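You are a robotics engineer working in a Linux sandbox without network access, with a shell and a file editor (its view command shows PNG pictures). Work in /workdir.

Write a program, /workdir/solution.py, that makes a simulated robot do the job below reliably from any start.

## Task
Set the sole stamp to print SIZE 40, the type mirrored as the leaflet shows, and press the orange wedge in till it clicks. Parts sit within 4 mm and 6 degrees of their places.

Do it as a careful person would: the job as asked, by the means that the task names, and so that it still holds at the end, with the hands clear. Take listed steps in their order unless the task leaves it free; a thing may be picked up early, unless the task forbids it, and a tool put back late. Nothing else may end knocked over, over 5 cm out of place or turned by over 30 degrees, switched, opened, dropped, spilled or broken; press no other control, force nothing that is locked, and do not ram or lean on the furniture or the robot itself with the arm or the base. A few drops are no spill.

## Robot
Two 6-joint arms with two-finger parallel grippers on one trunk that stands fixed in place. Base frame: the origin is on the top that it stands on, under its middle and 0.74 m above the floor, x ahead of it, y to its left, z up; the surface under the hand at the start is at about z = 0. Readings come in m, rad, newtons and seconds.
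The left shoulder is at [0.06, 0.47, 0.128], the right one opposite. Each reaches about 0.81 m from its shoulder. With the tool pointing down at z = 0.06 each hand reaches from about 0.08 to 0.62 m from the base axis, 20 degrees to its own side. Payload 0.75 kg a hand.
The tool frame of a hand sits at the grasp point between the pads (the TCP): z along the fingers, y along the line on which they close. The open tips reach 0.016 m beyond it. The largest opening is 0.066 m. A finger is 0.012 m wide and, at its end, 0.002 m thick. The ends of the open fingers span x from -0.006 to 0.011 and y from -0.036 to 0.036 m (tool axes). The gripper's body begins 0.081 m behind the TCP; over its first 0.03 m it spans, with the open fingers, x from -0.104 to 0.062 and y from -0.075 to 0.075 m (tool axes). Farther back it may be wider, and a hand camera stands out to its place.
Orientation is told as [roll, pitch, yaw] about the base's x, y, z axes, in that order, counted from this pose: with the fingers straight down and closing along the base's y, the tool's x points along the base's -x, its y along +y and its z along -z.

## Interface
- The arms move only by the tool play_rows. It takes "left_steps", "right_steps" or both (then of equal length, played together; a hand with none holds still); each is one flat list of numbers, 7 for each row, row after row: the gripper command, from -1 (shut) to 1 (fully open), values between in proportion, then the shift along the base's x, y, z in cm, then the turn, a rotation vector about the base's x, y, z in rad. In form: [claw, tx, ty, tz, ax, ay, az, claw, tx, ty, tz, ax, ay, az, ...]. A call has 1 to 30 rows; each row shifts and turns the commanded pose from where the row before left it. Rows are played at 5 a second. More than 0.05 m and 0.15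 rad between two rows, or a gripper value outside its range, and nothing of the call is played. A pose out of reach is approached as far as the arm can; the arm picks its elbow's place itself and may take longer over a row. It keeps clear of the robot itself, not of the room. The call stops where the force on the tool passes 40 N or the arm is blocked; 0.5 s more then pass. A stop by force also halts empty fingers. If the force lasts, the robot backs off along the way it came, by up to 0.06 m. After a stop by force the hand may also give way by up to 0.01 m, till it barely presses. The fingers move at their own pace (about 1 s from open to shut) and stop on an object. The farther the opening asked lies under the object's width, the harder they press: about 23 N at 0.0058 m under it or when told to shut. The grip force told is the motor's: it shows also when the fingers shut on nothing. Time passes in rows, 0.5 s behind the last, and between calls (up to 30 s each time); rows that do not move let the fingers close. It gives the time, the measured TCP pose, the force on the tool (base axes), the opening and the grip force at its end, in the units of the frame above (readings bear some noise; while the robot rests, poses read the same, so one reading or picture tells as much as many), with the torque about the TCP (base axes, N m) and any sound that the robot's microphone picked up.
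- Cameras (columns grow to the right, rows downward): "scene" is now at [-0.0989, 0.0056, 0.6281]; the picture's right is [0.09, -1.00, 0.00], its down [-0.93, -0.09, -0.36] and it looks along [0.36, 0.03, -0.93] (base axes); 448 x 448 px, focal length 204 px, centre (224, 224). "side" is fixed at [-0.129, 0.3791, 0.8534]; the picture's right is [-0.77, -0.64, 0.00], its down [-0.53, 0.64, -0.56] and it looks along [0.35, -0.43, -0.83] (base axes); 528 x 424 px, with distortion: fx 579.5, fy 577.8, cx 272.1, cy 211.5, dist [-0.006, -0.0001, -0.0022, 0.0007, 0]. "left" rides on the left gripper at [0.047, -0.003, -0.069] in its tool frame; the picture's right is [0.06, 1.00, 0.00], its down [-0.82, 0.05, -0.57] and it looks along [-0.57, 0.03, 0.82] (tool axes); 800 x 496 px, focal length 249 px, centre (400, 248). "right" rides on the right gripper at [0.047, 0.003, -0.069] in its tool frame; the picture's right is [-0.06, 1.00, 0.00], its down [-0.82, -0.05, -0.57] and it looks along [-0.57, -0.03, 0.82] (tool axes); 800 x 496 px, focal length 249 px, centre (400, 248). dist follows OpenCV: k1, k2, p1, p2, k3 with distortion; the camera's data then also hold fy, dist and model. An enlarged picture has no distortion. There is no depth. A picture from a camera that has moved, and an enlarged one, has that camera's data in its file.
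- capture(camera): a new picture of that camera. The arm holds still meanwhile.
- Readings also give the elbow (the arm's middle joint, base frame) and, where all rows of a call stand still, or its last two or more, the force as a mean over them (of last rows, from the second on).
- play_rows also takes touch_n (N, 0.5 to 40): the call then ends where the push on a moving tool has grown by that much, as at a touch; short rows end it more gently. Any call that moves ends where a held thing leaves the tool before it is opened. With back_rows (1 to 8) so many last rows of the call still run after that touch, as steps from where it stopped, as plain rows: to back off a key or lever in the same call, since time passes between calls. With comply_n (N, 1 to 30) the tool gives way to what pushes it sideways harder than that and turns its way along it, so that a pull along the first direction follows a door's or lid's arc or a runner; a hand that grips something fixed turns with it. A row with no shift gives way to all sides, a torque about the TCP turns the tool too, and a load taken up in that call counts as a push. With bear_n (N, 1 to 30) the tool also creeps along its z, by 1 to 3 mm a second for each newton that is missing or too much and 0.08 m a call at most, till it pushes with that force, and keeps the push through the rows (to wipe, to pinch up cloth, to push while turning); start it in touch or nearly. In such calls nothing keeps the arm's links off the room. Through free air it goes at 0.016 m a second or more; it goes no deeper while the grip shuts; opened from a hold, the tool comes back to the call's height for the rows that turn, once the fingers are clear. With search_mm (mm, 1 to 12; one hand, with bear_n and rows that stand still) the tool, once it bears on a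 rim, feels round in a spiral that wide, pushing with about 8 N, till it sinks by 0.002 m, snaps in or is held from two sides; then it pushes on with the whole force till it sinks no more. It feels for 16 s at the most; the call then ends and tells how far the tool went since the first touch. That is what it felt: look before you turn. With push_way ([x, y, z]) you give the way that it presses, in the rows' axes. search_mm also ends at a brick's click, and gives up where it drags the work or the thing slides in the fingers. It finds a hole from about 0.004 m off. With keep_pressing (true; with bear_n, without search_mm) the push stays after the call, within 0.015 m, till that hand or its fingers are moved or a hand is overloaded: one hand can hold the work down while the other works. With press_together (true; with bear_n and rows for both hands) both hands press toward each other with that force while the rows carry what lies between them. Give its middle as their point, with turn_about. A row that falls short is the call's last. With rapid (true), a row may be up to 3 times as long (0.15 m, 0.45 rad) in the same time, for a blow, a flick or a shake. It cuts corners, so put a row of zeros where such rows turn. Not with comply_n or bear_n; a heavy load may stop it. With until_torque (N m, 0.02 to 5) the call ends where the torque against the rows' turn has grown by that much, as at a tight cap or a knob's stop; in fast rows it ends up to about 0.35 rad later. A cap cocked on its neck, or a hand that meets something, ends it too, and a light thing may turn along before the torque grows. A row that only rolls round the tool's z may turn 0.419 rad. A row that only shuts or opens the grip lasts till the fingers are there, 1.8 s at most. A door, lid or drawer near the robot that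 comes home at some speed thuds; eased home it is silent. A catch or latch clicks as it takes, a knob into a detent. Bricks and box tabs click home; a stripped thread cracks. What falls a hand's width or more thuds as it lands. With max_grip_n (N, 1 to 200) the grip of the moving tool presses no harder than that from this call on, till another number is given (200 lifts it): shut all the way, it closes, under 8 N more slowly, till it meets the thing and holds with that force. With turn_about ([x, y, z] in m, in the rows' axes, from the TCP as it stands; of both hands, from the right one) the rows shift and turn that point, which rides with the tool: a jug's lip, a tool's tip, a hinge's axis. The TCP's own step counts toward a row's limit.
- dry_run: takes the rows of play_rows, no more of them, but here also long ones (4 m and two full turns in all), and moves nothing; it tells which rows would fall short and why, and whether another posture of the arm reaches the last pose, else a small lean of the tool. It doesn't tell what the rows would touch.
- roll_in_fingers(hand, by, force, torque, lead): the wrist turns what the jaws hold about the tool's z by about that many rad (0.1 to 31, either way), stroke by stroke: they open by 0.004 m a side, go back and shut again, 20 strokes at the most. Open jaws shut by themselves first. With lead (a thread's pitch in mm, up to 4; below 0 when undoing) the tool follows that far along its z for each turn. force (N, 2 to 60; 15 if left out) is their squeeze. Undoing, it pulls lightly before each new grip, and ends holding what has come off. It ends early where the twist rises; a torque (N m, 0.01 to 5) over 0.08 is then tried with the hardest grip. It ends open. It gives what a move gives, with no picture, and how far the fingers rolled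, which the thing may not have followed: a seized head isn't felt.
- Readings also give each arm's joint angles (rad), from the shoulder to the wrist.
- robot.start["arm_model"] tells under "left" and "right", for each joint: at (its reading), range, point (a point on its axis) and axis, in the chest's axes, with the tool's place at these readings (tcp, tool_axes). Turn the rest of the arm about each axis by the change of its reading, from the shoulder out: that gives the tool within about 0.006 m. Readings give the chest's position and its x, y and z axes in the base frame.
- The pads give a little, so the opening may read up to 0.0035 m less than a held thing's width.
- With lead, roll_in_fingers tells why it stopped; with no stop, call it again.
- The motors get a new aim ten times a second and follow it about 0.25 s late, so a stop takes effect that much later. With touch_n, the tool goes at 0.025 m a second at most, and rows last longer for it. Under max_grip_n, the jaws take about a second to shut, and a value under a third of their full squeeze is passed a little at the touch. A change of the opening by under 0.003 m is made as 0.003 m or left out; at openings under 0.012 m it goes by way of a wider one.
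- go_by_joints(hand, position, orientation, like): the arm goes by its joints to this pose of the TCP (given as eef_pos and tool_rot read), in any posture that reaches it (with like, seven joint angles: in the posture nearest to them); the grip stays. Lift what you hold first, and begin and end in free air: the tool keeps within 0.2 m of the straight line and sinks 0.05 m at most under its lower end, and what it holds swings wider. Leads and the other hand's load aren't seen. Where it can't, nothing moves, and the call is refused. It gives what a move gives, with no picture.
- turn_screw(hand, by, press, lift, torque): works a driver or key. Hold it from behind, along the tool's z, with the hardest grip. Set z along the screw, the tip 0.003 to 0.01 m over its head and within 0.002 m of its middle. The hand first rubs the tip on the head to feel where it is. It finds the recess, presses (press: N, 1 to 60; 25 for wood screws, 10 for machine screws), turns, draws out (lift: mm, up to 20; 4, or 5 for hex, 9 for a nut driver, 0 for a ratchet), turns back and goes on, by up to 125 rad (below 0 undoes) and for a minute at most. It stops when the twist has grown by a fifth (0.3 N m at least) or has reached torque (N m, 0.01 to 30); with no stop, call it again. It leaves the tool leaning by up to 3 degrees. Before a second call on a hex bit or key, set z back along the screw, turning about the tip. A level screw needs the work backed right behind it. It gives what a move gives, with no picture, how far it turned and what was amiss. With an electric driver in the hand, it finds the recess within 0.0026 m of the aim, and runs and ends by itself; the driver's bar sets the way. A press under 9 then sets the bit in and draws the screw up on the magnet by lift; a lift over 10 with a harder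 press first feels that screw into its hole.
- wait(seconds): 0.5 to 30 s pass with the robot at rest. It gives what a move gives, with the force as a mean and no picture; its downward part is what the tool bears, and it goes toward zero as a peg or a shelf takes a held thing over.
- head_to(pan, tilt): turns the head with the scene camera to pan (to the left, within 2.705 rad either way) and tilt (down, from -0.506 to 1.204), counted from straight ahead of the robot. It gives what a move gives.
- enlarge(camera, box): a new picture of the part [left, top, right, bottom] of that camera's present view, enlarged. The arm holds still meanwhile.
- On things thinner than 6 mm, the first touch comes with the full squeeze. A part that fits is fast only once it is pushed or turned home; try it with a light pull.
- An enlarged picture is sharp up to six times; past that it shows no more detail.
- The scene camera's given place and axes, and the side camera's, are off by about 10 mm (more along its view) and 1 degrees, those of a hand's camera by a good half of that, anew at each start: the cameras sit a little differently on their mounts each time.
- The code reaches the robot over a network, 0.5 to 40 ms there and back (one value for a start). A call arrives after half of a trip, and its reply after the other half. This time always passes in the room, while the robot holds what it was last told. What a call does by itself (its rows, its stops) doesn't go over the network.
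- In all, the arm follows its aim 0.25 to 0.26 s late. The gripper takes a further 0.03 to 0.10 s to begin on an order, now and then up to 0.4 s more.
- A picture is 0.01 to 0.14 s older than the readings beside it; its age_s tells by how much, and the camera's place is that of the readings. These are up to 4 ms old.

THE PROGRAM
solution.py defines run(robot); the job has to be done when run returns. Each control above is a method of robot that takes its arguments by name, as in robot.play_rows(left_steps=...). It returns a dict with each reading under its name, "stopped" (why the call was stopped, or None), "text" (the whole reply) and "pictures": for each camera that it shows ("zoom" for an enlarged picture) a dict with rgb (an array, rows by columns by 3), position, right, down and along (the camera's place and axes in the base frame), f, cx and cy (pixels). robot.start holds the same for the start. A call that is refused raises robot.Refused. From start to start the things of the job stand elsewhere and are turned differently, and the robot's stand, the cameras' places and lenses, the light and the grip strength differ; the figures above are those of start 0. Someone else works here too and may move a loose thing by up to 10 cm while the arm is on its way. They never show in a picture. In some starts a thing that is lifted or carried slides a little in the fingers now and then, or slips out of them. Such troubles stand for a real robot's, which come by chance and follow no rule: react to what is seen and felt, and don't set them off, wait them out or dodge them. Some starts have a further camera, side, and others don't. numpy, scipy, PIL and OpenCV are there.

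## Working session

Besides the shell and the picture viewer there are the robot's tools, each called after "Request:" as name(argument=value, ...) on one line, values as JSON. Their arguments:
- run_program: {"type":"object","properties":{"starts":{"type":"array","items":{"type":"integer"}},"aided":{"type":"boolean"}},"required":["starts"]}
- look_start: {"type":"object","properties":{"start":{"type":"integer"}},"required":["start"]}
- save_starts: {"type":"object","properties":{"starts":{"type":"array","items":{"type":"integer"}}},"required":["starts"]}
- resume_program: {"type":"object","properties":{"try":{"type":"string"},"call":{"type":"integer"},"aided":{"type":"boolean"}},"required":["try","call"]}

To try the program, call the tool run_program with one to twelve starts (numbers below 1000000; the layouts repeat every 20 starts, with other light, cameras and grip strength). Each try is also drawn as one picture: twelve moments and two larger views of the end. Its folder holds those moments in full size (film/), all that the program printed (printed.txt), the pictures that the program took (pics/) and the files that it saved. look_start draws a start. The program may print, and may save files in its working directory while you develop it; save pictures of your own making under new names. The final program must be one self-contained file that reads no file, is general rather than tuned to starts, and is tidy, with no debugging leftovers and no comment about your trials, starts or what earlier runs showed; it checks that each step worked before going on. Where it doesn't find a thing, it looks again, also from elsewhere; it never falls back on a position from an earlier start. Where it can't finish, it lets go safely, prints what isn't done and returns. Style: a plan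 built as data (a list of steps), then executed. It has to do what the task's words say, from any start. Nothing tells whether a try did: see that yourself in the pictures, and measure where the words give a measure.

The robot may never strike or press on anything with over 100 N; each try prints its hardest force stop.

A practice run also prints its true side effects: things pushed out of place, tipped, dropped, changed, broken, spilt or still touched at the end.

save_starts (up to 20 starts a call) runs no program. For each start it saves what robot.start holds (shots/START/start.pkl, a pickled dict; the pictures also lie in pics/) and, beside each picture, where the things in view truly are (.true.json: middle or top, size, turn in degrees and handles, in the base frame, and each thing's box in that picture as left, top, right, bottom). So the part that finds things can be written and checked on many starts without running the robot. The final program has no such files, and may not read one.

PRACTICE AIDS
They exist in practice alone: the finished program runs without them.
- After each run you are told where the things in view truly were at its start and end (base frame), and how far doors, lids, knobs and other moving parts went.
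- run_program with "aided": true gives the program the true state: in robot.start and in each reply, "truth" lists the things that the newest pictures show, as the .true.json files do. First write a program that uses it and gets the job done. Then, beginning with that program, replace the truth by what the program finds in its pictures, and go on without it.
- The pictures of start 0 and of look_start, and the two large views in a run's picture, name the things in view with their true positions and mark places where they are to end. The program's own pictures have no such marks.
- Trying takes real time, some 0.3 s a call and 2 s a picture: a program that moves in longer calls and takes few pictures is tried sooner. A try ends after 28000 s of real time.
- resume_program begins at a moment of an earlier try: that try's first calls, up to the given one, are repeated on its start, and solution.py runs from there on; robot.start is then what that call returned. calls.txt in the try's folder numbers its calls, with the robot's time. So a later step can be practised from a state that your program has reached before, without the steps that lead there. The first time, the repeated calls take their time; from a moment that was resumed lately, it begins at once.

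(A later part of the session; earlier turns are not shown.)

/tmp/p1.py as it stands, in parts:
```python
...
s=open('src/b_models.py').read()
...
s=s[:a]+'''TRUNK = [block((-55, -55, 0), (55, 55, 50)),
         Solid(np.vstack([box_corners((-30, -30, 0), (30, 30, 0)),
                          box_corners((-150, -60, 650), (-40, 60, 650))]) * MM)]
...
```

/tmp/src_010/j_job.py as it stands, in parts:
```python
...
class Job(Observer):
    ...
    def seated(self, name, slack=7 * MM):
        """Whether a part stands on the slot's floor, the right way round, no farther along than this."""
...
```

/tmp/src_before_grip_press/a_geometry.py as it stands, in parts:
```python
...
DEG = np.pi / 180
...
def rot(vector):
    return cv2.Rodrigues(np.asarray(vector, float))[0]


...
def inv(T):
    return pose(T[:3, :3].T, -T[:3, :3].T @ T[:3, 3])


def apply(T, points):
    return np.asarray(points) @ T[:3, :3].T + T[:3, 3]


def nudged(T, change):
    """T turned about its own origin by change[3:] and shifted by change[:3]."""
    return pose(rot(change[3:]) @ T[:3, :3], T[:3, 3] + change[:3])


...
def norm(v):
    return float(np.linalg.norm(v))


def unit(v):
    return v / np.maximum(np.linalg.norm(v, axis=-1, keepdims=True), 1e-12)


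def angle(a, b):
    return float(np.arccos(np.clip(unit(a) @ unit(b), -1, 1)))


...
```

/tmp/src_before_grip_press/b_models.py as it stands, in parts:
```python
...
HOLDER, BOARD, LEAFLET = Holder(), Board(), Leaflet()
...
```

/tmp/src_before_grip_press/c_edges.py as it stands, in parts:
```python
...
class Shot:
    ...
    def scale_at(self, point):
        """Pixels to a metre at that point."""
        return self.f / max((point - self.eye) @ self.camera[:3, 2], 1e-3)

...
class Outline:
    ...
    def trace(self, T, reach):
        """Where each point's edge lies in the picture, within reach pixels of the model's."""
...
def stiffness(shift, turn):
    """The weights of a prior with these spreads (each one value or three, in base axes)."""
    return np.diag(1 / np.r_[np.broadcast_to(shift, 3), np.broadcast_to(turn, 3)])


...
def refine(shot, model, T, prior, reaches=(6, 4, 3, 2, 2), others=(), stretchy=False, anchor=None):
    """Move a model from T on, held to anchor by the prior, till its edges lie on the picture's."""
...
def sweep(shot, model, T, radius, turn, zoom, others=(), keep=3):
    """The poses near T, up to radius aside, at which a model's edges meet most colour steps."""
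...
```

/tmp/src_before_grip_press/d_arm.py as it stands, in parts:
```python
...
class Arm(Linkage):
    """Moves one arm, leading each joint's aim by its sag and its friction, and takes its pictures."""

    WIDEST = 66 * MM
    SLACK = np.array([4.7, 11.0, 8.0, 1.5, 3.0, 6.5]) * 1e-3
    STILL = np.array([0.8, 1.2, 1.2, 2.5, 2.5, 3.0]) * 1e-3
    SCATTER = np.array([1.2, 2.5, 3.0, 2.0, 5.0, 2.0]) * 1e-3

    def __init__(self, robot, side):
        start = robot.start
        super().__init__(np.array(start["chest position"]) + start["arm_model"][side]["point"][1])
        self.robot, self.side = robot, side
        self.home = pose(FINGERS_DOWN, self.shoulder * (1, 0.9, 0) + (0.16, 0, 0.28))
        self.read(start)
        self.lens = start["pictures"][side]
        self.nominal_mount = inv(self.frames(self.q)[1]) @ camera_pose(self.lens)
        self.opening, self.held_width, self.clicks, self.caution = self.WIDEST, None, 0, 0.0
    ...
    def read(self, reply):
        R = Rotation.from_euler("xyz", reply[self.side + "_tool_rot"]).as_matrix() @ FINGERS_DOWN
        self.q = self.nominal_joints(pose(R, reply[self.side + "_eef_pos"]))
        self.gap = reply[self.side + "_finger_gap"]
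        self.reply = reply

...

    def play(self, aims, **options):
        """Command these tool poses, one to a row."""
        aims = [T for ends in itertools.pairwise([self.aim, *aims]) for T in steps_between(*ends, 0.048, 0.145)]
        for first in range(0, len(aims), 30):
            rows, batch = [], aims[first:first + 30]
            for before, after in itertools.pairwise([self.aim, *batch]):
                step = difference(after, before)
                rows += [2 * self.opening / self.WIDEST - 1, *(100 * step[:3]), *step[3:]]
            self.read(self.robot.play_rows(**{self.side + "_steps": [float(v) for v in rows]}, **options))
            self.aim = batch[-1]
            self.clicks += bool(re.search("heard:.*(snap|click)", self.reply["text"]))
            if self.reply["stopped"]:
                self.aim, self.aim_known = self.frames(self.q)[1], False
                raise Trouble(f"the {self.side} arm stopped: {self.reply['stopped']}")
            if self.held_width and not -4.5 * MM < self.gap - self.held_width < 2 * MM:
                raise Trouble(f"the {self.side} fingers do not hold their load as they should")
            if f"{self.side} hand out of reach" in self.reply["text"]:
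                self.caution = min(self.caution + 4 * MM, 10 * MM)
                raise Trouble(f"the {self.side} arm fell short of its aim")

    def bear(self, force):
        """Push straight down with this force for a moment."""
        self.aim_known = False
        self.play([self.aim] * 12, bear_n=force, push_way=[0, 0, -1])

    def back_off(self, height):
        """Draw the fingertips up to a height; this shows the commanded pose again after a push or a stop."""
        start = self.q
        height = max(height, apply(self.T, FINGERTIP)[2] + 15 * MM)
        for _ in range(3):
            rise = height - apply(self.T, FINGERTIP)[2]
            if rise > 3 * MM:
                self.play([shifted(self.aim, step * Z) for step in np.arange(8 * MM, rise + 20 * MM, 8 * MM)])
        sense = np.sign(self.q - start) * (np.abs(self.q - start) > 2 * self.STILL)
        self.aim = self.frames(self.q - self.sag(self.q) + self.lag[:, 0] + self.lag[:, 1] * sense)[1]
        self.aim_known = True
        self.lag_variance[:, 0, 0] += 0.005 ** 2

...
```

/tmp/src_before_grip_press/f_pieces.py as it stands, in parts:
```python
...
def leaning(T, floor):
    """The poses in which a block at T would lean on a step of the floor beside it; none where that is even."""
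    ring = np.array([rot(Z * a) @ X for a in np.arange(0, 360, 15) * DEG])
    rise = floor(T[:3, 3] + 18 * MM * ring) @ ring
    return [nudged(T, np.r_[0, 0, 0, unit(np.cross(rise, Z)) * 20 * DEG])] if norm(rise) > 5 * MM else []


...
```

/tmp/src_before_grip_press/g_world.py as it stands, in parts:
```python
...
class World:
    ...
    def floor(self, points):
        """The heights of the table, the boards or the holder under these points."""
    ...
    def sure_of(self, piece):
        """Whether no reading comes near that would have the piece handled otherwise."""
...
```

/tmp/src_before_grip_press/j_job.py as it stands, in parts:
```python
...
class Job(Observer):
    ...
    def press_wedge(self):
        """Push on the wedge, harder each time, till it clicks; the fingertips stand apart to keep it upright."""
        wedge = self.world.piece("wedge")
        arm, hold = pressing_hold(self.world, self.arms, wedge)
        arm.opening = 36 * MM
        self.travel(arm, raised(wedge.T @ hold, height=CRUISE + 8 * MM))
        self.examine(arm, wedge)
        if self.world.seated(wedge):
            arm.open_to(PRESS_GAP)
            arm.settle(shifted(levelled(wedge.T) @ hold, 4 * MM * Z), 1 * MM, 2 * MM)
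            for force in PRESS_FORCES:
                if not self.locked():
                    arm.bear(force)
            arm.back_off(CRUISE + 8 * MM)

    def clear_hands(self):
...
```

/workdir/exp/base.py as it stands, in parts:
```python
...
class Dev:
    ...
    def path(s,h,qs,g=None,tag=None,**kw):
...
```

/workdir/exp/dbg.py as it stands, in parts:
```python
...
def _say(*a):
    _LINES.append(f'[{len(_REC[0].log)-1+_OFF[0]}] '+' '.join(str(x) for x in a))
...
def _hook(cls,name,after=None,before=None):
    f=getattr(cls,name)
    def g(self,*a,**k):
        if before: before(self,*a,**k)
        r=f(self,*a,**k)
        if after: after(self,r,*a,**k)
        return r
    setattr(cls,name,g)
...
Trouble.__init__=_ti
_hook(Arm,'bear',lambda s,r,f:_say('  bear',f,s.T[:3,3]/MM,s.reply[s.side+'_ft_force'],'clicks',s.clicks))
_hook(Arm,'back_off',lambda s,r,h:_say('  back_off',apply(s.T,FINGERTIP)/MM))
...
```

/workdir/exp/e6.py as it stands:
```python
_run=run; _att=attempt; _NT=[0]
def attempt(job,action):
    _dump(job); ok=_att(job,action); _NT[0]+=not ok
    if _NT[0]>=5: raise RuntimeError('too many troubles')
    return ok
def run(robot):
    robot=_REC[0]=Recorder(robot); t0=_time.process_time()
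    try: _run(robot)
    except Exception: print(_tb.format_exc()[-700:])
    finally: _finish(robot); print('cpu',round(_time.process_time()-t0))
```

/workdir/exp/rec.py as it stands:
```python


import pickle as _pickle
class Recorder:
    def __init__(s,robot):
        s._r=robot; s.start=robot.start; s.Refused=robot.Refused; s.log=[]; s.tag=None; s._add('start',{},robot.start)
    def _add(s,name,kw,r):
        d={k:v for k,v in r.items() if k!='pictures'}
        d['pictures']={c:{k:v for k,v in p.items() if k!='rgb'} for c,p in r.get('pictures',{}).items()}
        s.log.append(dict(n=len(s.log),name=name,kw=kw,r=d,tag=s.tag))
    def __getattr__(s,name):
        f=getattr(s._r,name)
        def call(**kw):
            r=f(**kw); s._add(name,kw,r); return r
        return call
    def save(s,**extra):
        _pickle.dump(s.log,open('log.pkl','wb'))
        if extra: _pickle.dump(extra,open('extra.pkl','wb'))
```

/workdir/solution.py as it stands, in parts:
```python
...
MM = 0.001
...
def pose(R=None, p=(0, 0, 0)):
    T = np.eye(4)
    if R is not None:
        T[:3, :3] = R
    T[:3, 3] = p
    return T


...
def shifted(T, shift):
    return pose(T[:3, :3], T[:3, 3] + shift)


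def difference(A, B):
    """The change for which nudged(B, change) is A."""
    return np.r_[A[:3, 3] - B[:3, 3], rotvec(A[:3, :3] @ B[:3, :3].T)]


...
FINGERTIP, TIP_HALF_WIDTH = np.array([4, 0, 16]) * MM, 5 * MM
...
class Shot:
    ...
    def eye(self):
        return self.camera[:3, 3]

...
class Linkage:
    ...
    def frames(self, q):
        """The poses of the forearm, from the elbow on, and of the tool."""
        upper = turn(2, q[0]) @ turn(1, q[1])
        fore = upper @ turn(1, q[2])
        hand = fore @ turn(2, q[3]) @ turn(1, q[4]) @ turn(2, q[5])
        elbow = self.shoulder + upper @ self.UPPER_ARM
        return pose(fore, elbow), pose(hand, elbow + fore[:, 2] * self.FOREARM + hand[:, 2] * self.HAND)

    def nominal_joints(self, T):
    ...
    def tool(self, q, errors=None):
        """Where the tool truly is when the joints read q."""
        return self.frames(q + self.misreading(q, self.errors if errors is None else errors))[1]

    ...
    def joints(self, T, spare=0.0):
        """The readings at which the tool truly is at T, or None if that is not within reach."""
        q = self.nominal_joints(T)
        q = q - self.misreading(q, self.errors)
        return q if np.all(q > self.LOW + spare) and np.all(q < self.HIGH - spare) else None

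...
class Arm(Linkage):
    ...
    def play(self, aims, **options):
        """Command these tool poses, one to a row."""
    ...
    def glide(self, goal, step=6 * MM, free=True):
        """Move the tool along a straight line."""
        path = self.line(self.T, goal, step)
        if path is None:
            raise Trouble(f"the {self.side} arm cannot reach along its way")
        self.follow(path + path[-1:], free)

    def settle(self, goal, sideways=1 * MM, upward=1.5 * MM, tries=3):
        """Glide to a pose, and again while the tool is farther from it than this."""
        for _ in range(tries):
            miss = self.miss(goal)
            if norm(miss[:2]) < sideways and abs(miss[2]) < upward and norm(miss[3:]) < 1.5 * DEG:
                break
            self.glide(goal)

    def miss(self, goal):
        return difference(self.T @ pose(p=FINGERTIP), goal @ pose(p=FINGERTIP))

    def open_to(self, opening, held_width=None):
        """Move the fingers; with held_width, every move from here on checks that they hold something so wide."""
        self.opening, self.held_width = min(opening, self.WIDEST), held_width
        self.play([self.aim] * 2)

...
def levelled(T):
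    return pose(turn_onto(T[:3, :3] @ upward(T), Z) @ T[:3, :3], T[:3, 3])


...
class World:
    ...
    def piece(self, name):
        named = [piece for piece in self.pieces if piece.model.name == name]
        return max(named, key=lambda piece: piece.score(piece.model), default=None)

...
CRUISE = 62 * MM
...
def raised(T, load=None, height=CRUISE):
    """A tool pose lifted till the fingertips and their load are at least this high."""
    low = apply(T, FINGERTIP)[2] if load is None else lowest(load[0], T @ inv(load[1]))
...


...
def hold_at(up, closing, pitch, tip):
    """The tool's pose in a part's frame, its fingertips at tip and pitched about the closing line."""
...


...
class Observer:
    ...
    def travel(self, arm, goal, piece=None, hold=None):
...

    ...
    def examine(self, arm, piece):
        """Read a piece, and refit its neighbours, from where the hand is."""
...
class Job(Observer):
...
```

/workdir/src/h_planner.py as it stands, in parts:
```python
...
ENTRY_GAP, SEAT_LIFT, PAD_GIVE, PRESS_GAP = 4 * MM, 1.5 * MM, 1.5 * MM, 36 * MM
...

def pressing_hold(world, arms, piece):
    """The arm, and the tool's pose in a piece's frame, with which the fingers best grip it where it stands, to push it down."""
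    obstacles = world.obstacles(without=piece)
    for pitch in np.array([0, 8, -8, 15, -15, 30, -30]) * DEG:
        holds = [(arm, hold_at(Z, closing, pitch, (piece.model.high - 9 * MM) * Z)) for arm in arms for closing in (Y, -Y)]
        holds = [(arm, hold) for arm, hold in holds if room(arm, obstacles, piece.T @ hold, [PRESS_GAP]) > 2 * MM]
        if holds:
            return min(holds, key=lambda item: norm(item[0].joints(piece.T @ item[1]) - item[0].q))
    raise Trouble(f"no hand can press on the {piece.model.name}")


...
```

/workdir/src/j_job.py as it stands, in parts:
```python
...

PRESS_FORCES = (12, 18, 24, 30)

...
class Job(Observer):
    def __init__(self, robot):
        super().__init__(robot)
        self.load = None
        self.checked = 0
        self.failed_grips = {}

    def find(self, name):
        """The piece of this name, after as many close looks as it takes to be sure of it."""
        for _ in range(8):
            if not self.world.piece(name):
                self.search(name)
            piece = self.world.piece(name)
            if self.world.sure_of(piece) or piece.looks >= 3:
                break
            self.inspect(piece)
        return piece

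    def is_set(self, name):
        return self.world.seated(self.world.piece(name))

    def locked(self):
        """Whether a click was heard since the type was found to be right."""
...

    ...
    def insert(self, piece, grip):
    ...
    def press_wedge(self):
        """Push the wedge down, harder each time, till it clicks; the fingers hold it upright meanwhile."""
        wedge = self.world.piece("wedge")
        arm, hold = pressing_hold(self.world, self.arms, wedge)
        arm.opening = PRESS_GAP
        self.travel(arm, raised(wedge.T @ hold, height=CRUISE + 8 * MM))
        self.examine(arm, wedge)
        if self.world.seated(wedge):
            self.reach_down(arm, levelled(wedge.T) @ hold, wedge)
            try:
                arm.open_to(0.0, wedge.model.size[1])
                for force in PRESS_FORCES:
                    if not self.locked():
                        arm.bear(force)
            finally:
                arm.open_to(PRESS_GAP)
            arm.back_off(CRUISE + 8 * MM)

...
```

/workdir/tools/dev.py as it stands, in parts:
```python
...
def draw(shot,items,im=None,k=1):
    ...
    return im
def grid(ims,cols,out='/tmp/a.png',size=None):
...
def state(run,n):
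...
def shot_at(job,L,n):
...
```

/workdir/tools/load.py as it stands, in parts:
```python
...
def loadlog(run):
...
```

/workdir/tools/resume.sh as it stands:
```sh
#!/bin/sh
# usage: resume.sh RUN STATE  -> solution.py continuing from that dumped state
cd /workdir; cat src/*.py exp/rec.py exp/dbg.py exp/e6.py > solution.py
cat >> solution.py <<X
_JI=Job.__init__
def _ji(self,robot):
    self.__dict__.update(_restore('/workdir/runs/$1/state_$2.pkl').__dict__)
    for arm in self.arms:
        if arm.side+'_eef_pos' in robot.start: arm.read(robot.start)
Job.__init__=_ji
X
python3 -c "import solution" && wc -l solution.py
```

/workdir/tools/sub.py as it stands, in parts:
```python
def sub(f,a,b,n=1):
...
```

```bash
cd /workdir && cat > exp/press.py <<'E'
def jac(arm,q):
    T=arm.tool(q)@pose(p=FINGERTIP)
    return np.array([difference(arm.tool(q+1e-6*e)@pose(p=FINGERTIP),T)/1e-6 for e in np.eye(6)]).T
def _run(robot):
    np.set_printoptions(precision=2,suppress=True,linewidth=220)
    job=Job(robot); w=job.world
    wedge=w.piece('wedge'); arm=job.arms[SIDE]
    holds=[hold_at(Z,c,0,wedge.model.high*Z) for c in (Y,-Y)]
    hold=min([h for h in holds if arm.joints(wedge.T@h,0.02) is not None],key=lambda h:abs(arm.joints(wedge.T@h)[5]))
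    arm.opening=36*MM
    job.travel(arm,raised(wedge.T@hold,height=CRUISE+8*MM)); job.examine(arm,wedge)
    arm.open_to(14*MM); goal=levelled(wedge.T)@hold
    def show(tag):
        tr=arm.reply['truth']; t=[t for t in tr if t['name']=='lock wedge'][0]
        print(tag,'CLICK'*arm.clicks,'tilt',t['tilt'],np.array(t['centre'])*1e3,'miss',arm.miss(goal)[:3]*1e3,'F',arm.reply[arm.side+'_ft_force'],'dq',(arm.q-q0)*1e3)
    q0=arm.q
    arm.settle(shifted(goal,4*MM*Z),1*MM,2*MM); show('above')
    arm.glide(shifted(goal,-0.5*MM*Z),2*MM,free=False)
    q0=arm.q; last=a0=arm.nominal_joints(arm.aim); J=jac(arm,q0); show('touch'); print(J[2])
    for F in (5,10,14,18,22,26):
        a=a0-J[2]*F/np.array([50,230,200,12,37,12])
        arm.play([arm.frames(last+(a-last)*s)[1] for s in (0.33,0.66,1,1,1)]); last=a
        show(F)
        if arm.clicks: break
    arm.glide(raised(goal)); show('up')
E
sh tools/resume.sh 016_start30 260 && cat exp/press.py >> solution.py && echo "SIDE=0" >> solution.py
```

```text
2294 solution.py
```

Request:
resume_program(try="016_start30", call=260, aided=true)

```text
start 30: the program ran to its end; ended at 712 s after 11 calls; force stops 0; side effects: none; picture: runs/022_start30/film.png
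truly, at the start (base frame, m): type holder middle [0.264, 0.0, 0.014], turned -83.0 degrees; letter z type middle [0.225, -0.337, 0.009], turned 43.0 degrees; letter s type middle [0.228, -0.262, 0.021], turned -108.0 degrees; letter e type middle [0.118, -0.197, 0.007], turned -7.0 degrees; letter i type middle [0.187, -0.098, 0.006], turned -83.0 degrees; figure four type middle [0.254, 0.346, 0.013], turned -133.0 degrees; figure nought type middle [0.306, 0.298, 0.021], turned 88.0 degrees; type spacer middle [0.263, 0.298, 0.02], turned 68.0 degrees; lock wedge middle [0.165, 0.135, 0.016], turned -38.0 degrees; stamp leaflet middle [0.469, -0.016, 0.133], turned -88.0 degrees; figure seven type middle [0.277, 0.22, 0.021], turned -90.0 degrees; letter r type middle [0.277, -0.22, 0.021], turned -90.0 degrees; figure board middle [0.235, 0.22, 0.004], turned -90.0 degrees; letter l type middle [0.205, -0.22, 0.021], turned -90.0 degrees; letter board middle [0.235, -0.22, 0.004], turned -90.0 degrees; figure three type middle [0.205, 0.274, 0.021], turned -90.0 degrees
truly, at the end (base frame, m): type holder middle [0.264, 0.0, 0.014], turned -83.0 degrees; letter z type middle [0.249, -0.008, 0.029], turned -83.0 degrees; letter s type middle [0.253, -0.035, 0.029], turned 97.0 degrees; letter e type middle [0.247, 0.008, 0.029], turned -83.0 degrees; letter i type middle [0.251, -0.022, 0.029], turned -83.0 degrees; figure four type middle [0.244, 0.034, 0.029], turned -83.0 degrees; figure nought type middle [0.243, 0.051, 0.029], turned -83.0 degrees; type spacer middle [0.246, 0.019, 0.028], turned -83.0 degrees; lock wedge middle [0.255, -0.053, 0.033], turned 97.0 degrees; letter r type middle [0.277, -0.22, 0.021], turned -90.0 degrees; letter l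 type middle [0.205, -0.22, 0.021], turned -90.0 degrees; letter board middle [0.235, -0.22, 0.004], turned -90.0 degrees; stamp leaflet middle [0.469, -0.016, 0.133], turned -88.0 degrees; figure seven type middle [0.277, 0.22, 0.021], turned -90.0 degrees; figure board middle [0.235, 0.22, 0.004], turned -90.0 degrees; figure three type middle [0.205, 0.274, 0.021], turned -90.0 degrees
above  tilt 0 [255. -53.  34.] miss [-0.34 -0.15  4.44] F [-4.8, 12.3, -1.1] dq [  4.4   -0.42  60.6   -8.95 -54.24  -0.39]
touch  tilt 0 [255. -53.  34.] miss [-1.   -0.31  3.48] F [0.8, -2.0, 1.9] dq [0. 0. 0. 0. 0. 0.]
[ 0.   -0.56 -0.3  -0.    0.   -0.  ]
5  tilt 0 [255. -53.  34.] miss [-0.86 -0.14  1.57] F [2.1, -10.7, 9.3] dq [ -0.26  -3.4   12.77   1.57 -11.76   0.27]
10  tilt 1 [255. -53.  34.] miss [-0.86  0.06  1.57] F [0.1, -0.3, 12.6] dq [ -0.14  -4.55  14.93   1.57 -12.78   0.35]
14 CLICK tilt 0 [255. -53.  33.] miss [-1.06 -0.15  0.67] F [-1.1, 3.6, 14.6] dq [ -0.6   -3.55  16.05   1.56 -14.88  -0.19]
up CLICK tilt 0 [255. -53.  33.] miss [-1.02  0.86  9.74] F [-6.0, 15.7, -1.4] dq [ -0.74   3.62 -27.6    3.8   32.38   0.52]
cpu 1
```

```bash
cd /workdir && sh tools/resume.sh 016_start37 282 && cat exp/press.py >> solution.py && echo "SIDE=1" >> solution.py
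```

```text
2294 solution.py
```

Request:
resume_program(try="016_start37", call=282, aided=true)

```text
start 37: the program ran to its end; ended at 747 s after 10 calls; force stops 0; side effects: none; picture: runs/023_start37/film.png
truly, at the start (base frame, m): type holder middle [0.378, -0.008, 0.014], turned -107.0 degrees; letter z type middle [0.346, -0.267, 0.021], turned -79.0 degrees; letter s type middle [0.265, -0.111, 0.008], turned -26.0 degrees; letter e type middle [0.377, -0.166, 0.021], turned -90.0 degrees; letter i type middle [0.438, -0.202, 0.006], turned 77.0 degrees; figure four type middle [0.362, 0.345, 0.013], turned 121.0 degrees; figure nought type middle [0.337, 0.162, 0.021], turned -82.0 degrees; type spacer middle [0.351, 0.299, 0.02], turned 155.0 degrees; lock wedge middle [0.42, 0.299, 0.016], turned 1.0 degrees; letter l type middle [0.305, -0.22, 0.021], turned -90.0 degrees; figure seven type middle [0.377, 0.22, 0.021], turned -90.0 degrees; letter r type middle [0.377, -0.22, 0.021], turned -90.0 degrees; figure board middle [0.335, 0.22, 0.004], turned -90.0 degrees; letter board middle [0.335, -0.22, 0.004], turned -90.0 degrees; figure three type middle [0.305, 0.274, 0.021], turned -90.0 degrees; stamp leaflet middle [0.596, -0.032, 0.133], turned -86.0 degrees
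truly, at the end (base frame, m): type holder middle [0.378, -0.008, 0.014], turned -107.0 degrees; letter z type middle [0.362, -0.009, 0.029], turned 73.0 degrees; letter s type middle [0.354, -0.036, 0.029], turned 74.0 degrees; letter e type middle [0.366, 0.005, 0.029], turned -107.0 degrees; letter i type middle [0.358, -0.023, 0.029], turned 74.0 degrees; figure four type middle [0.374, 0.031, 0.029], turned -107.0 degrees; figure nought type middle [0.378, 0.047, 0.029], turned 73.0 degrees; type spacer middle [0.37, 0.017, 0.028], turned 73.0 degrees; lock wedge middle [0.349, -0.053, 0.033], turned -107.0 degrees; letter r type middle [0.377, -0.22, 0.021], turned -90.0 degrees; letter l type middle [0.305, -0.22, 0.021], turned -90.0 degrees; letter board middle [0.335, -0.22, 0.004], turned -90.0 degrees; stamp leaflet middle [0.596, -0.032, 0.133], turned -86.0 degrees; figure seven type middle [0.377, 0.22, 0.021], turned -90.0 degrees; figure board middle [0.335, 0.22, 0.004], turned -90.0 degrees; figure three type middle [0.305, 0.274, 0.021], turned -90.0 degrees
above  tilt 0 [349. -54.  34.] miss [ 0.86 -0.12  5.96] F [1.3, -0.3, 2.2] dq [ 10.05   6.35  31.38   1.14 -42.91   5.88]
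touch  tilt 1 [349. -53.  34.] miss [1.51 1.43 2.76] F [1.1, 1.5, 7.7] dq [0. 0. 0. 0. 0. 0.]
[ 0.   -0.51 -0.29 -0.    0.   -0.  ]
5  tilt 0 [349. -53.  34.] miss [1.29 0.9  2.66] F [-4.4, -4.9, 9.6] dq [-0.4  -0.26  0.84  0.36  1.57  2.57]
10 CLICK tilt 0 [349. -53.  33.] miss [1.38 1.01 1.56] F [3.2, 4.5, 17.6] dq [-0.44  1.29  1.89  0.38 -1.02  2.46]
up CLICK tilt 0 [349. -53.  33.] miss [-0.03  0.74 11.01] F [0.4, 0.6, -4.6] dq [ -0.5   -3.07 -22.66   5.41  37.27  -3.55]
cpu 1
```

```bash
cd /workdir && cp /tmp/src_before_grip_press/{j_job,h_planner}.py src/ && python3 - <<'E'
import sys; sys.path.insert(0,'tools')
from sub import sub
sub('src/j_job.py','''        """Push on the wedge, harder each time, till it clicks; the fingertips stand apart to keep it upright."""
        wedge = self.world.piece("wedge")
        arm, hold = pressing_hold(self.world, self.arms, wedge)
''','''        """Push on the wedge, harder and harder, till it clicks; the fingertips stand apart to keep it upright."""
        wedge = self.world.piece("wedge")
        holds = pressing_holds(self.world, self.arms, wedge)
        arm, hold = holds[self.presses % len(holds)]
        self.presses += 1
''')
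sub('src/j_job.py','''            arm.settle(shifted(levelled(wedge.T) @ hold, 4 * MM * Z), 1 * MM, 2 * MM)
            for force in PRESS_FORCES:
                if not self.locked():
                    arm.bear(force)
            arm.back_off(CRUISE + 8 * MM)
''','''            top = levelled(wedge.T) @ hold
            arm.settle(shifted(top, 6 * MM * Z), 1 * MM, 2 * MM)
            arm.glide(shifted(top, 0.5 * MM * Z), 2 * MM, free=False)
            touch = arm.T
            for _ in range(9):
                if self.locked() or arm.force[2] > MOST_PUSH or norm(arm.miss(touch)[:2]) > 2.5 * MM:
                    break
                arm.push(4.0)
            arm.glide(raised(arm.T, height=CRUISE + 8 * MM), 3 * MM)
''')
sub('src/j_job.py','PRESS_FORCES = (12, 18, 24, 30)','MOST_PUSH = 28.0')
sub('src/j_job.py','        self.checked = 0\n        self.failed_grips','        self.checked = self.presses = 0\n        self.failed_grips')
sub('src/h_planner.py','''def pressing_hold(world, arms, piece):
    """The arm, and the tool's pose in a piece's frame, with which the fingertips best push on its top."""''','''def pressing_holds(world, arms, piece):
    """The arms and tool poses, in a piece's frame and the best first, with which to push on its top."""''')
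sub('src/h_planner.py','return min(holds, key=lambda item: norm(item[0].joints(piece.T @ item[1]) - item[0].q))','return sorted(holds, key=lambda item: norm(item[0].joints(piece.T @ item[1]) - item[0].q))')
sub('src/d_arm.py','''    def bear(self, force):
        """Push straight down with this force for a moment."""
        self.aim_known = False
        self.play([self.aim] * 12, bear_n=force, push_way=[0, 0, -1])
''','''    def push(self, force):
        """Press the fingertips down so much harder; each joint gets its share, so that they do not swerve."""
        tips = [apply(self.tool(self.q + 1e-4 * change), FINGERTIP)[2] for change in np.eye(6)]
        lead = force * (apply(self.T, FINGERTIP)[2] - tips) / 1e-4 / self.STIFFNESS
        aim = self.nominal_joints(self.aim)
        self.play([self.frames(aim + share * lead)[1] for share in (0.35, 0.7, 1, 1, 1)])
''')
sub('src/d_arm.py','after a push or a stop.','after a stop.')
sub('src/d_arm.py','''    SCATTER = np.array([1.2, 2.5, 3.0, 2.0, 5.0, 2.0]) * 1e-3
''','''    SCATTER = np.array([1.2, 2.5, 3.0, 2.0, 5.0, 2.0]) * 1e-3
    STIFFNESS = np.array([50, 230, 200, 12, 37, 12])
''')
sub('src/d_arm.py','''        self.gap = reply[self.side + "_finger_gap"]
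''','''        self.gap, self.force = reply[self.side + "_finger_gap"], reply[self.side + "_ft_force"]
''')
sub('src/d_arm.py','def play(self, aims, **options):','def play(self, aims):')
sub('src/d_arm.py','[float(v) for v in rows]}, **options))','[float(v) for v in rows]}))')
sub('exp/dbg.py',"""_hook(Arm,'bear',lambda s,r,f:_say('  bear',f,s.T[:3,3]/MM,s.reply[s.side+'_ft_force'],'clicks',s.clicks))""","""_hook(Arm,'push',lambda s,r,f:_say('  push',s.side,apply(s.T,FINGERTIP)/MM,s.force,'clicks',s.clicks,[t['tilt'] for t in s.reply.get('truth') or [] if t['name']=='lock wedge']))""")
E
grep -n "wedge" runs/018_start30/trace.txt | cut -c1-200; ls runs/018_start30 runs/018_start30/pics | head -40; grep -n "reply" src/*.py
```

```text
2:[262]   kept wedge moved [ 0.1  0.  -0.   0.6  0.4 -1.6] ERR[ 7.6 -1.1 -1.7] tilt 0/0 inholder [2.5 0.3 5.3] up[0 0 1] lean0.6 hd-0.1
17:[275]   BELIED wedge moved [0. 0. 0. 0. 0. 0.] ERR[ 6.4  2.2 -0.3] tilt 0/29 inholder [2.5 0.3 5.3] up[0 0 1] lean0.6 hd-0.1
18:[275] examined wedge [263.4 -48.6  32.6] up[0 0 1] lean0.0 hd-84.2 wedge:z+1=0.43 wedge:z-1=0.24 wedge:z-1=0.15 moved [  1.    5.2  -0.1   1.2   1.3 -20.8] ERR[ 7.4  7.4 -0.4] tilt 0/29 inholder [-
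34:[289]   BELIED wedge moved [0. 0. 0. 0. 0. 0.] ERR[ 7.3  8.3 -0.4] tilt 0/29 inholder [-2.5  1.9  5.3] up[0 0 1] lean0.5 hd-1.3
35:[289] examined wedge [263.3 -62.3  44.5] up[0 0 1] lean0.0 hd96.7 wedge:z+1=0.35 wedge:z-1=0.18 moved [   -0.    -14.6    11.9     3.2    -3.4 -3126.4] ERR[ 7.3 -6.3 11.5] tilt 0/29 
39:[289] inspect wedge
41:[293] examined wedge [262.  -56.3  44.5] up[ 0  0 -1] lean0.0 hd-83.1 wedge:z-1=0.74 wedge:z+1=0.53 wedge:z+1=0.42 moved [   -1.2     6.      0.1 -3119.4  -372.6    -0. ] ERR[ 6.  -0.3 11.5] tilt 1
45:[293] PLAN wedge right down [188. -60.  11.] up[0 1 0] lean0.0 hd-173.1 pitch 38 tip [ 0.  3. -3.] open 30 cost 3.6
47:[297] examined wedge [263.2 -56.1  33.5] up[0 0 1] lean27.8 hd96.4 wedge:z+1=0.54 wedge:z-1=0.50 wedge:z+1=0.35 moved [    1.2     0.3   -11.1 -2638.1  -310.5     6.3] ERR[ 7.2 -0.1  0.5] tilt 28/2
51:[297] inspect wedge
53:[301] examined wedge [261.7 -55.9  33.6] up[0 0 1] lean27.6 hd96.6 wedge:z+1=1.01 wedge:z-1=0.30 moved [ 0.  -0.1  0.2 -5.5  3.3  0.7] ERR[5.7 0.1 0.6] tilt 28/29 inholder [5.  0.4 5.5] up[0 0 1] l
57:[301] PLAN wedge right slot pitch 28 tip [0. 0. 7.] open 36 cost 0.0
59:[304] examined wedge [261.2 -54.   33.3] up[0 0 1] lean30.2 hd96.9 wedge:z+1=0.93 wedge:z-1=0.19 moved [-0.4  0.8 -0.  41.1 13.5 10.6] ERR[5.2 2.  0.3] tilt 30/29 inholder [4.1 0.1 5.4] up[0 0 1] l
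76:[318]   kept wedge moved [ 0.5 -0.7 -0.1  1.3 -2.9 -3.8] ERR[ 6.4 -0.9 -1.4] tilt 0/0 inholder [3.  0.4 4.9] up[0 0 1] lean0.2 hd-0.2
81:[320]   kept wedge moved [-0.1  0.   0.  -0.2 -2.2 -3.3] ERR[ 6.2 -0.8 -1.1] tilt 0/0 inholder [3.  0.3 5. ] up[0 0 1] lean0.3 hd-0.4
94:[327] CHECK ('0', '4', 'spacer', 'E', 'Z', 'I', 'S', 'wedge')
103:[331]   kept wedge moved [-0.4  0.   0.   0.1 -2.9  4. ] ERR[ 6.7  0.4 -0. ] tilt 0/0 inholder [ 2.9 -0.1  5. ] up[0 0 1] lean0.5 hd-0.2
runs/018_start30:
calls.txt
film
film.png
log.pkl
pics
printed.txt
solution.py
state_260.pkl
state_273.pkl
state_287.pkl
state_289.pkl
state_297.pkl
state_318.pkl
state_327.pkl
state_331.pkl
trace.txt

runs/018_start30/pics:
301_zoom.json
301_zoom.png
303_zoom.json
303_zoom.png
317_zoom.json
317_zoom.png
332_zoom.json
332_zoom.png
336_zoom.json
336_zoom.png
341_zoom.json
341_zoom.png
345_zoom.json
345_zoom.png
348_zoom.json
348_zoom.png
357_zoom.json
357_zoom.png
359_zoom.json
359_zoom.png
363_zoom.json
src/c_edges.py:71:    reply = robot.enlarge(camera=name, box=[float(v) for v in (*(middle - half), *(middle + half))])
src/c_edges.py:72:    return Shot(reply["pictures"]["zoom"], camera, covers)
src/d_arm.py:116:    def read(self, reply):
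src/d_arm.py:117:        R = Rotation.from_euler("xyz", reply[self.side + "_tool_rot"]).as_matrix() @ FINGERS_DOWN
src/d_arm.py:118:        self.q = self.nominal_joints(pose(R, reply[self.side + "_eef_pos"]))
src/d_arm.py:119:        self.gap, self.force = reply[self.side + "_finger_gap"], reply[self.side + "_ft_force"]
src/d_arm.py:120:        self.reply = reply
src/d_arm.py:139:            self.clicks += bool(re.search("heard:.*(snap|click)", self.reply["text"]))
src/d_arm.py:140:            if self.reply["stopped"]:
src/d_arm.py:142:                raise Trouble(f"the {self.side} arm stopped: {self.reply['stopped']}")
src/d_arm.py:145:            if f"{self.side} hand out of reach" in self.reply["text"]:
```

```bash
cd /workdir && python3 - <<'E'
import sys; sys.path.insert(0,'tools')
from sub import sub
sub('src/f_pieces.py','''    """The poses in which a block at T would lean on a step of the floor beside it; none where that is even."""
    ring = np.array([rot(Z * a) @ X for a in np.arange(0, 360, 15) * DEG])
    rise = floor(T[:3, 3] + 18 * MM * ring) @ ring
    return [nudged(T, np.r_[0, 0, 0, unit(np.cross(rise, Z)) * 20 * DEG])] if norm(rise) > 5 * MM else []
''','''    """The poses in which a block at T would lean on a step of the floor, or along a groove in it."""
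    bearings = np.arange(0, 360, 15) * DEG
    heights = floor(T[:3, 3] + 18 * MM * np.array([rot(Z * a) @ X for a in bearings]))
    step, groove = (heights @ np.exp(1j * waves * bearings) for waves in (1, 2))
    ways = [np.angle(step)] * int(abs(step) > 5 * MM)
    ways += [np.angle(-groove) / 2, np.angle(-groove) / 2 + np.pi] * int(abs(groove) > 70 * MM)
    return [nudged(T, np.r_[0, 0, 0, rot(Z * way) @ Y * -20 * DEG]) for way in ways]
''')
sub('src/j_job.py','''            if self.world.sure_of(piece) or piece.looks >= 3:
''','''            if self.settled(piece):
''')
sub('src/j_job.py','''    def is_set(self, name):
        return self.world.seated(self.world.piece(name))
''','''    def settled(self, piece):
        """Whether more looks at a piece are not worth while."""
        return self.world.sure_of(piece) or piece.looks >= 3

    def is_set(self, name):
        piece = self.world.piece(name)
        return self.world.seated(piece) and self.settled(piece)
''')
sub('src/j_job.py','''        if self.world.seated(wedge):
            arm.open_to(PRESS_GAP)''','''        if self.is_set("wedge"):
            arm.open_to(PRESS_GAP)''')
E
cat > /tmp/h.py <<'E'
exec(open('/workdir/tools/dev.py').read())
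run='runs/016_start32'; L=loadlog(run); job=state(run,90); w=job.world
ims=[]
for n in (96,98,109):
    shot,arm=shot_at(job,L,n); H=w.holder.T
    pr=stiffness((0.01, 0.01, 3 * MM), (0.5 * DEG, 0.5 * DEG, 3 * DEG))
    for start,cell in sweep(shot,HOLDER,H,0.012,0,0,(),5):
        wide=max(3*cell,5); fit=refine(shot,HOLDER,start,pr,(wide,wide,0.6*wide,0.3*wide+1.5,2.5,2),(),anchor=H)
        print(n,'cell',cell,apply(inv(H),start[:3,3])/MM,apply(inv(H),fit.T[:3,3])/MM,f'{fit.support:.2f} seen {fit.seen:.2f}',np.sqrt(np.diag(H[:3,:3].T@fit.covariance[:3,:3]@H[:3,:3]))/MM)
    s=3*MM*shot.scale_at(H[:3,3]); fit=refine(shot,HOLDER,H,pr,(s,s,0.6*s,0.3*s+1.5,2.5,2))
    print('   local',apply(inv(H),fit.T[:3,3])/MM,f'{fit.support:.2f}')
    ims.append(draw(shot,[(HOLDER,H)]))
grid(ims,2)
E
python3 /tmp/h.py
```

```text
96 cell 3.0668476359561048 [3.21 0.39 0.31] [ 4.65  0.71 -0.23] 0.80 seen 0.38 [0.27 0.1  0.34]
96 cell 3.0668476359561048 [0.75 0.95 0.04] [-0.27  0.7  -0.21] 0.77 seen 0.40 [0.22 0.09 0.33]
96 cell 3.0668476359561048 [-4.18  0.38 -0.3 ] [-6.49  0.7  -0.27] 0.74 seen 0.42 [0.34 0.08 0.3 ]
96 cell 3.0668476359561048 [12.41 -0.06  1.69] [15.11  0.66 -0.25] 0.77 seen 0.33 [0.39 0.12 0.4 ]
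96 cell 3.0668476359561048 [ -6.63 -11.29   0.46] [ -6.96 -10.77   4.1 ] 0.24 seen 0.42 [0.54 0.23 0.97]
   local [-0.27  0.71 -0.21] 0.77
98 cell 4.296450739460294 [-0.94  0.71 -0.21] [ 0.02  0.75 -0.1 ] 0.69 seen 0.32 [0.3  0.11 0.3 ]
98 cell 4.296450739460294 [2.56 0.46 0.41] [ 4.04  0.63 -0.26] 0.68 seen 0.31 [0.14 0.12 0.29]
98 cell 4.296450739460294 [-6.38  0.71 -0.88] [-3.31  0.68 -0.15] 0.67 seen 0.34 [0.23 0.1  0.27]
98 cell 4.296450739460294 [10.66  0.39  2.33] [13.24  0.63 -0.19] 0.73 seen 0.28 [0.17 0.14 0.33]
98 cell 4.296450739460294 [-9.23  1.19 -1.15] [-13.7    0.57  -0.29] 0.61 seen 0.37 [0.28 0.08 0.18]
   local [ 0.02  0.74 -0.11] 0.69
109 cell 3.718861258580283 [-0.86  0.72 -0.09] [-0.15  0.63 -0.16] 0.75 seen 0.47 [0.16 0.06 0.19]
109 cell 3.718861258580283 [10.64  0.03  1.07] [10.06  0.62 -0.17] 0.67 seen 0.41 [0.16 0.08 0.24]
109 cell 3.718861258580283 [-10.02   1.23  -0.18] [-10.02   0.6   -0.18] 0.62 seen 0.51 [0.39 0.06 0.16]
109 cell 3.718861258580283 [-13.51   1.69  -0.04] [-24.27   0.6   -0.15] 0.57 seen 0.58 [0.29 0.05 0.14]
109 cell 3.718861258580283 [  0.95 -10.57   1.32] [  3.17 -10.54   4.39] 0.31 seen 0.43 [0.55 0.23 0.8 ]
   local [-0.15  0.63 -0.16] 0.75
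```

View /tmp/a.png

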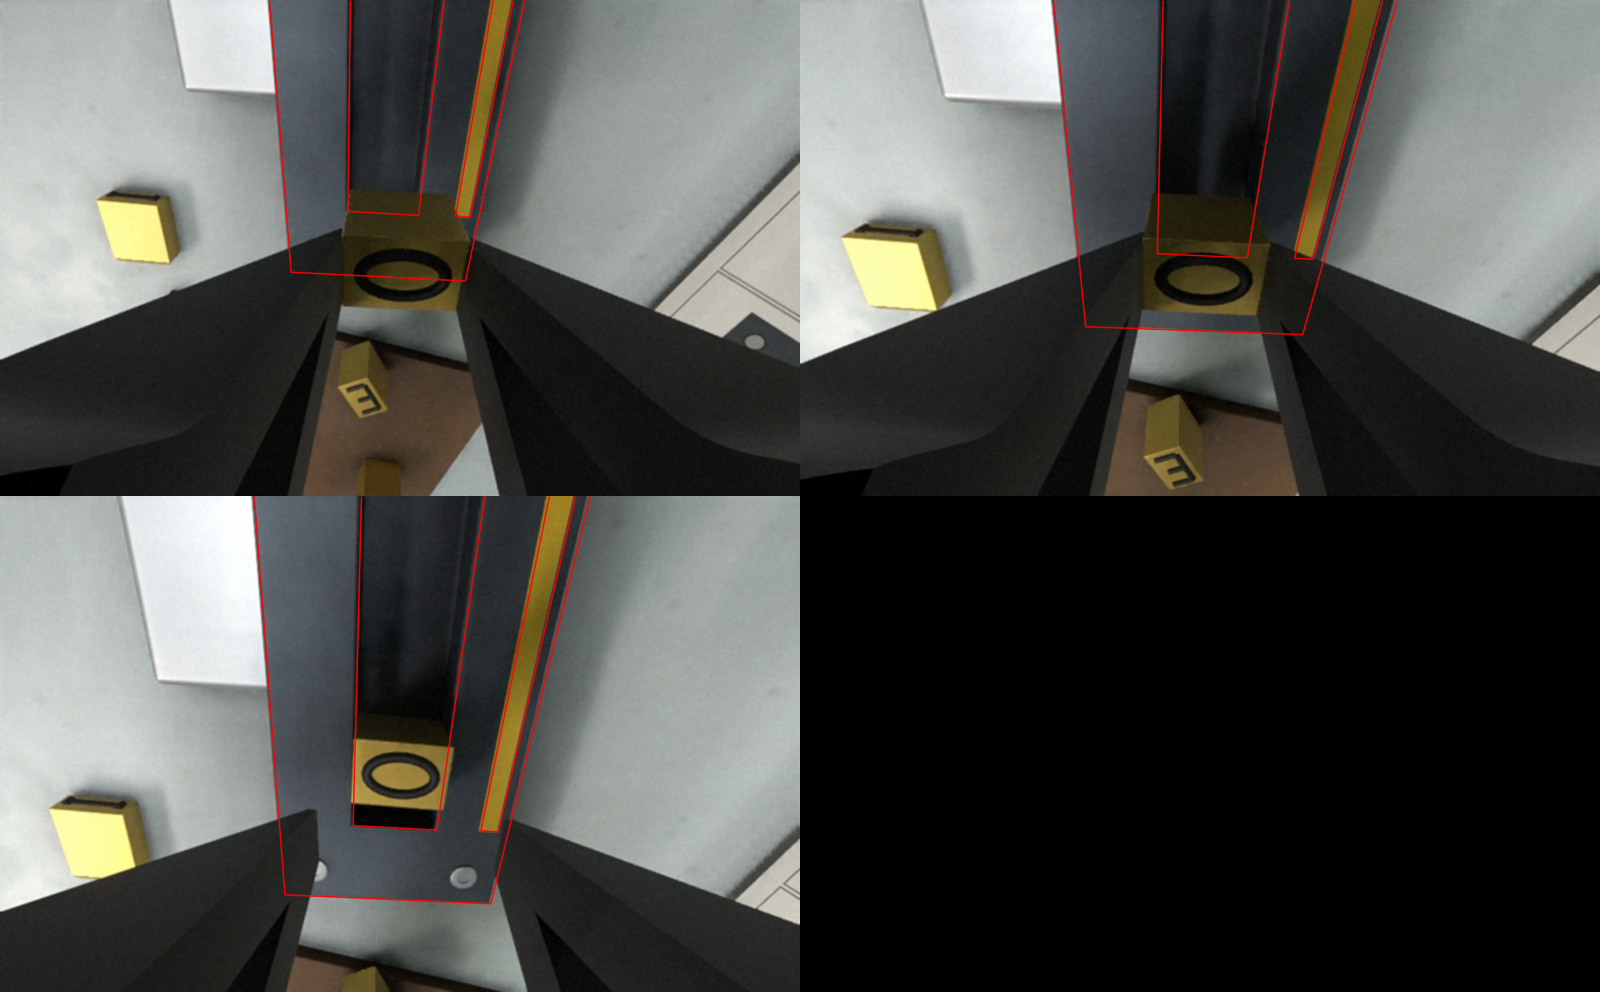

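```bash
cd /workdir && cat > /tmp/h2.py <<'E'
exec(open('/workdir/tools/dev.py').read())
import re
for run in sorted(glob.glob('runs/01[0346]_*')):
    try: L=loadlog(run)
    except Exception as e: continue
    H=np.array([[*t['centre'],t['yaw']] for e in L for t in (e['r'].get('truth') or []) if t['name']=='type holder'])
    B=[np.ptp(np.array([[*t['centre'][:2]] for e in L for t in (e['r'].get('truth') or []) if t['name']==n]),axis=0).max()*1000 for n in('letter board','figure board')]
    m=np.array([[float(x) for x in re.findall(r'-?\d+\.\d*',l.split('moved')[1])] for l in open(run+'/trace.txt') if 'holder moved' in l]).reshape(-1,6)
    if len(m):
        loc=m[:,:3]@rot(Z*H[0,3]*DEG)
        print(run,np.ptp(H,axis=0)*[1000,1000,1000,1],'boards',np.array(B),len(m),'x',np.sort(np.abs(loc[:,0]))[-4:],'y',np.sort(np.abs(loc[:,1]))[-3:])
E
python3 /tmp/h2.py
```

```text
runs/010_start0 [0. 0. 0. 0.] boards [0. 0.] 23 x [1.03 1.18 1.44 1.46] y [0.65 1.23 1.46]
runs/010_start1 [0. 0. 0. 0.] boards [0. 0.] 27 x [0.49 0.49 0.49 0.62] y [0.77 0.93 1.2 ]
runs/010_start3 [0. 0. 0. 0.] boards [0. 0.] 3 x [0.03 0.12 0.18] y [0.29 0.31 0.6 ]
runs/010_start4 [0. 0. 0. 0.] boards [0. 0.] 37 x [0.74 0.92 1.15 1.21] y [0.91 7.89 7.97]
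runs/010_start5 [0. 0. 0. 0.] boards [0. 0.] 7 x [0.3  0.4  9.64 9.85] y [0.52 3.06 3.86]
runs/013_start23 [0. 1. 0. 0.] boards [0. 0.] 29 x [0.5  0.5  0.59 1.3 ] y [0.59 0.69 0.7 ]
runs/013_start25 [0. 0. 0. 0.] boards [0. 0.] 29 x [0.65 0.81 1.31 2.24] y [0.81 1.39 1.41]
runs/013_start27 [0. 0. 0. 0.] boards [0. 0.] 30 x [0.61 0.7  0.78 0.79] y [0.52 0.63 0.71]
runs/013_start28 [0. 0. 0. 0.] boards [0. 0.] 29 x [0.76 0.86 1.11 1.45] y [0.35 0.38 0.41]
runs/014_start23 [0. 0. 0. 0.] boards [0. 0.] 2 x [0.01 0.24] y [0.1  0.79]
runs/016_start29 [0. 0. 0. 0.] boards [0. 0.] 28 x [0.65 0.88 0.96 1.25] y [0.5  0.89 1.19]
runs/016_start30 [0. 0. 0. 0.] boards [0. 0.] 30 x [1.08 1.09 1.44 2.75] y [0.77 0.78 1.16]
runs/016_start32 [0. 0. 0. 0.] boards [1. 0.] 35 x [ 4.51  8.46 15.69 24.93] y [1.45 1.53 2.01]
runs/016_start34 [0. 0. 0. 0.] boards [3. 0.] 29 x [1.34 2.16 2.83 2.93] y [0.76 1.27 2.18]
runs/016_start36 [0. 0. 0. 0.] boards [0. 0.] 27 x [0.83 1.58 1.64 1.8 ] y [0.83 1.01 1.01]
runs/016_start37 [0. 0. 0. 0.] boards [0. 0.] 33 x [1.39 1.55 1.84 3.07] y [0.32 0.37 0.38]
runs/016_start38 [0. 1. 0. 0.] boards [0. 0.] 29 x [0.63 0.63 0.66 0.73] y [0.35 0.44 0.5 ]
runs/016_start39 [1. 0. 0. 0.] boards [0. 0.] 52 x [24.02 25.52 28.74 43.03] y [4.46 5.06 5.23]
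runs/016_start40 [0. 0. 0. 0.] boards [0. 0.] 27 x [0.4  0.61 0.89 1.04] y [0.48 0.61 1.1 ]
runs/016_start44 [0. 0. 0. 0.] boards [0. 0.] 30 x [1.24 1.3  1.77 1.8 ] y [0.51 0.51 1.12]
```

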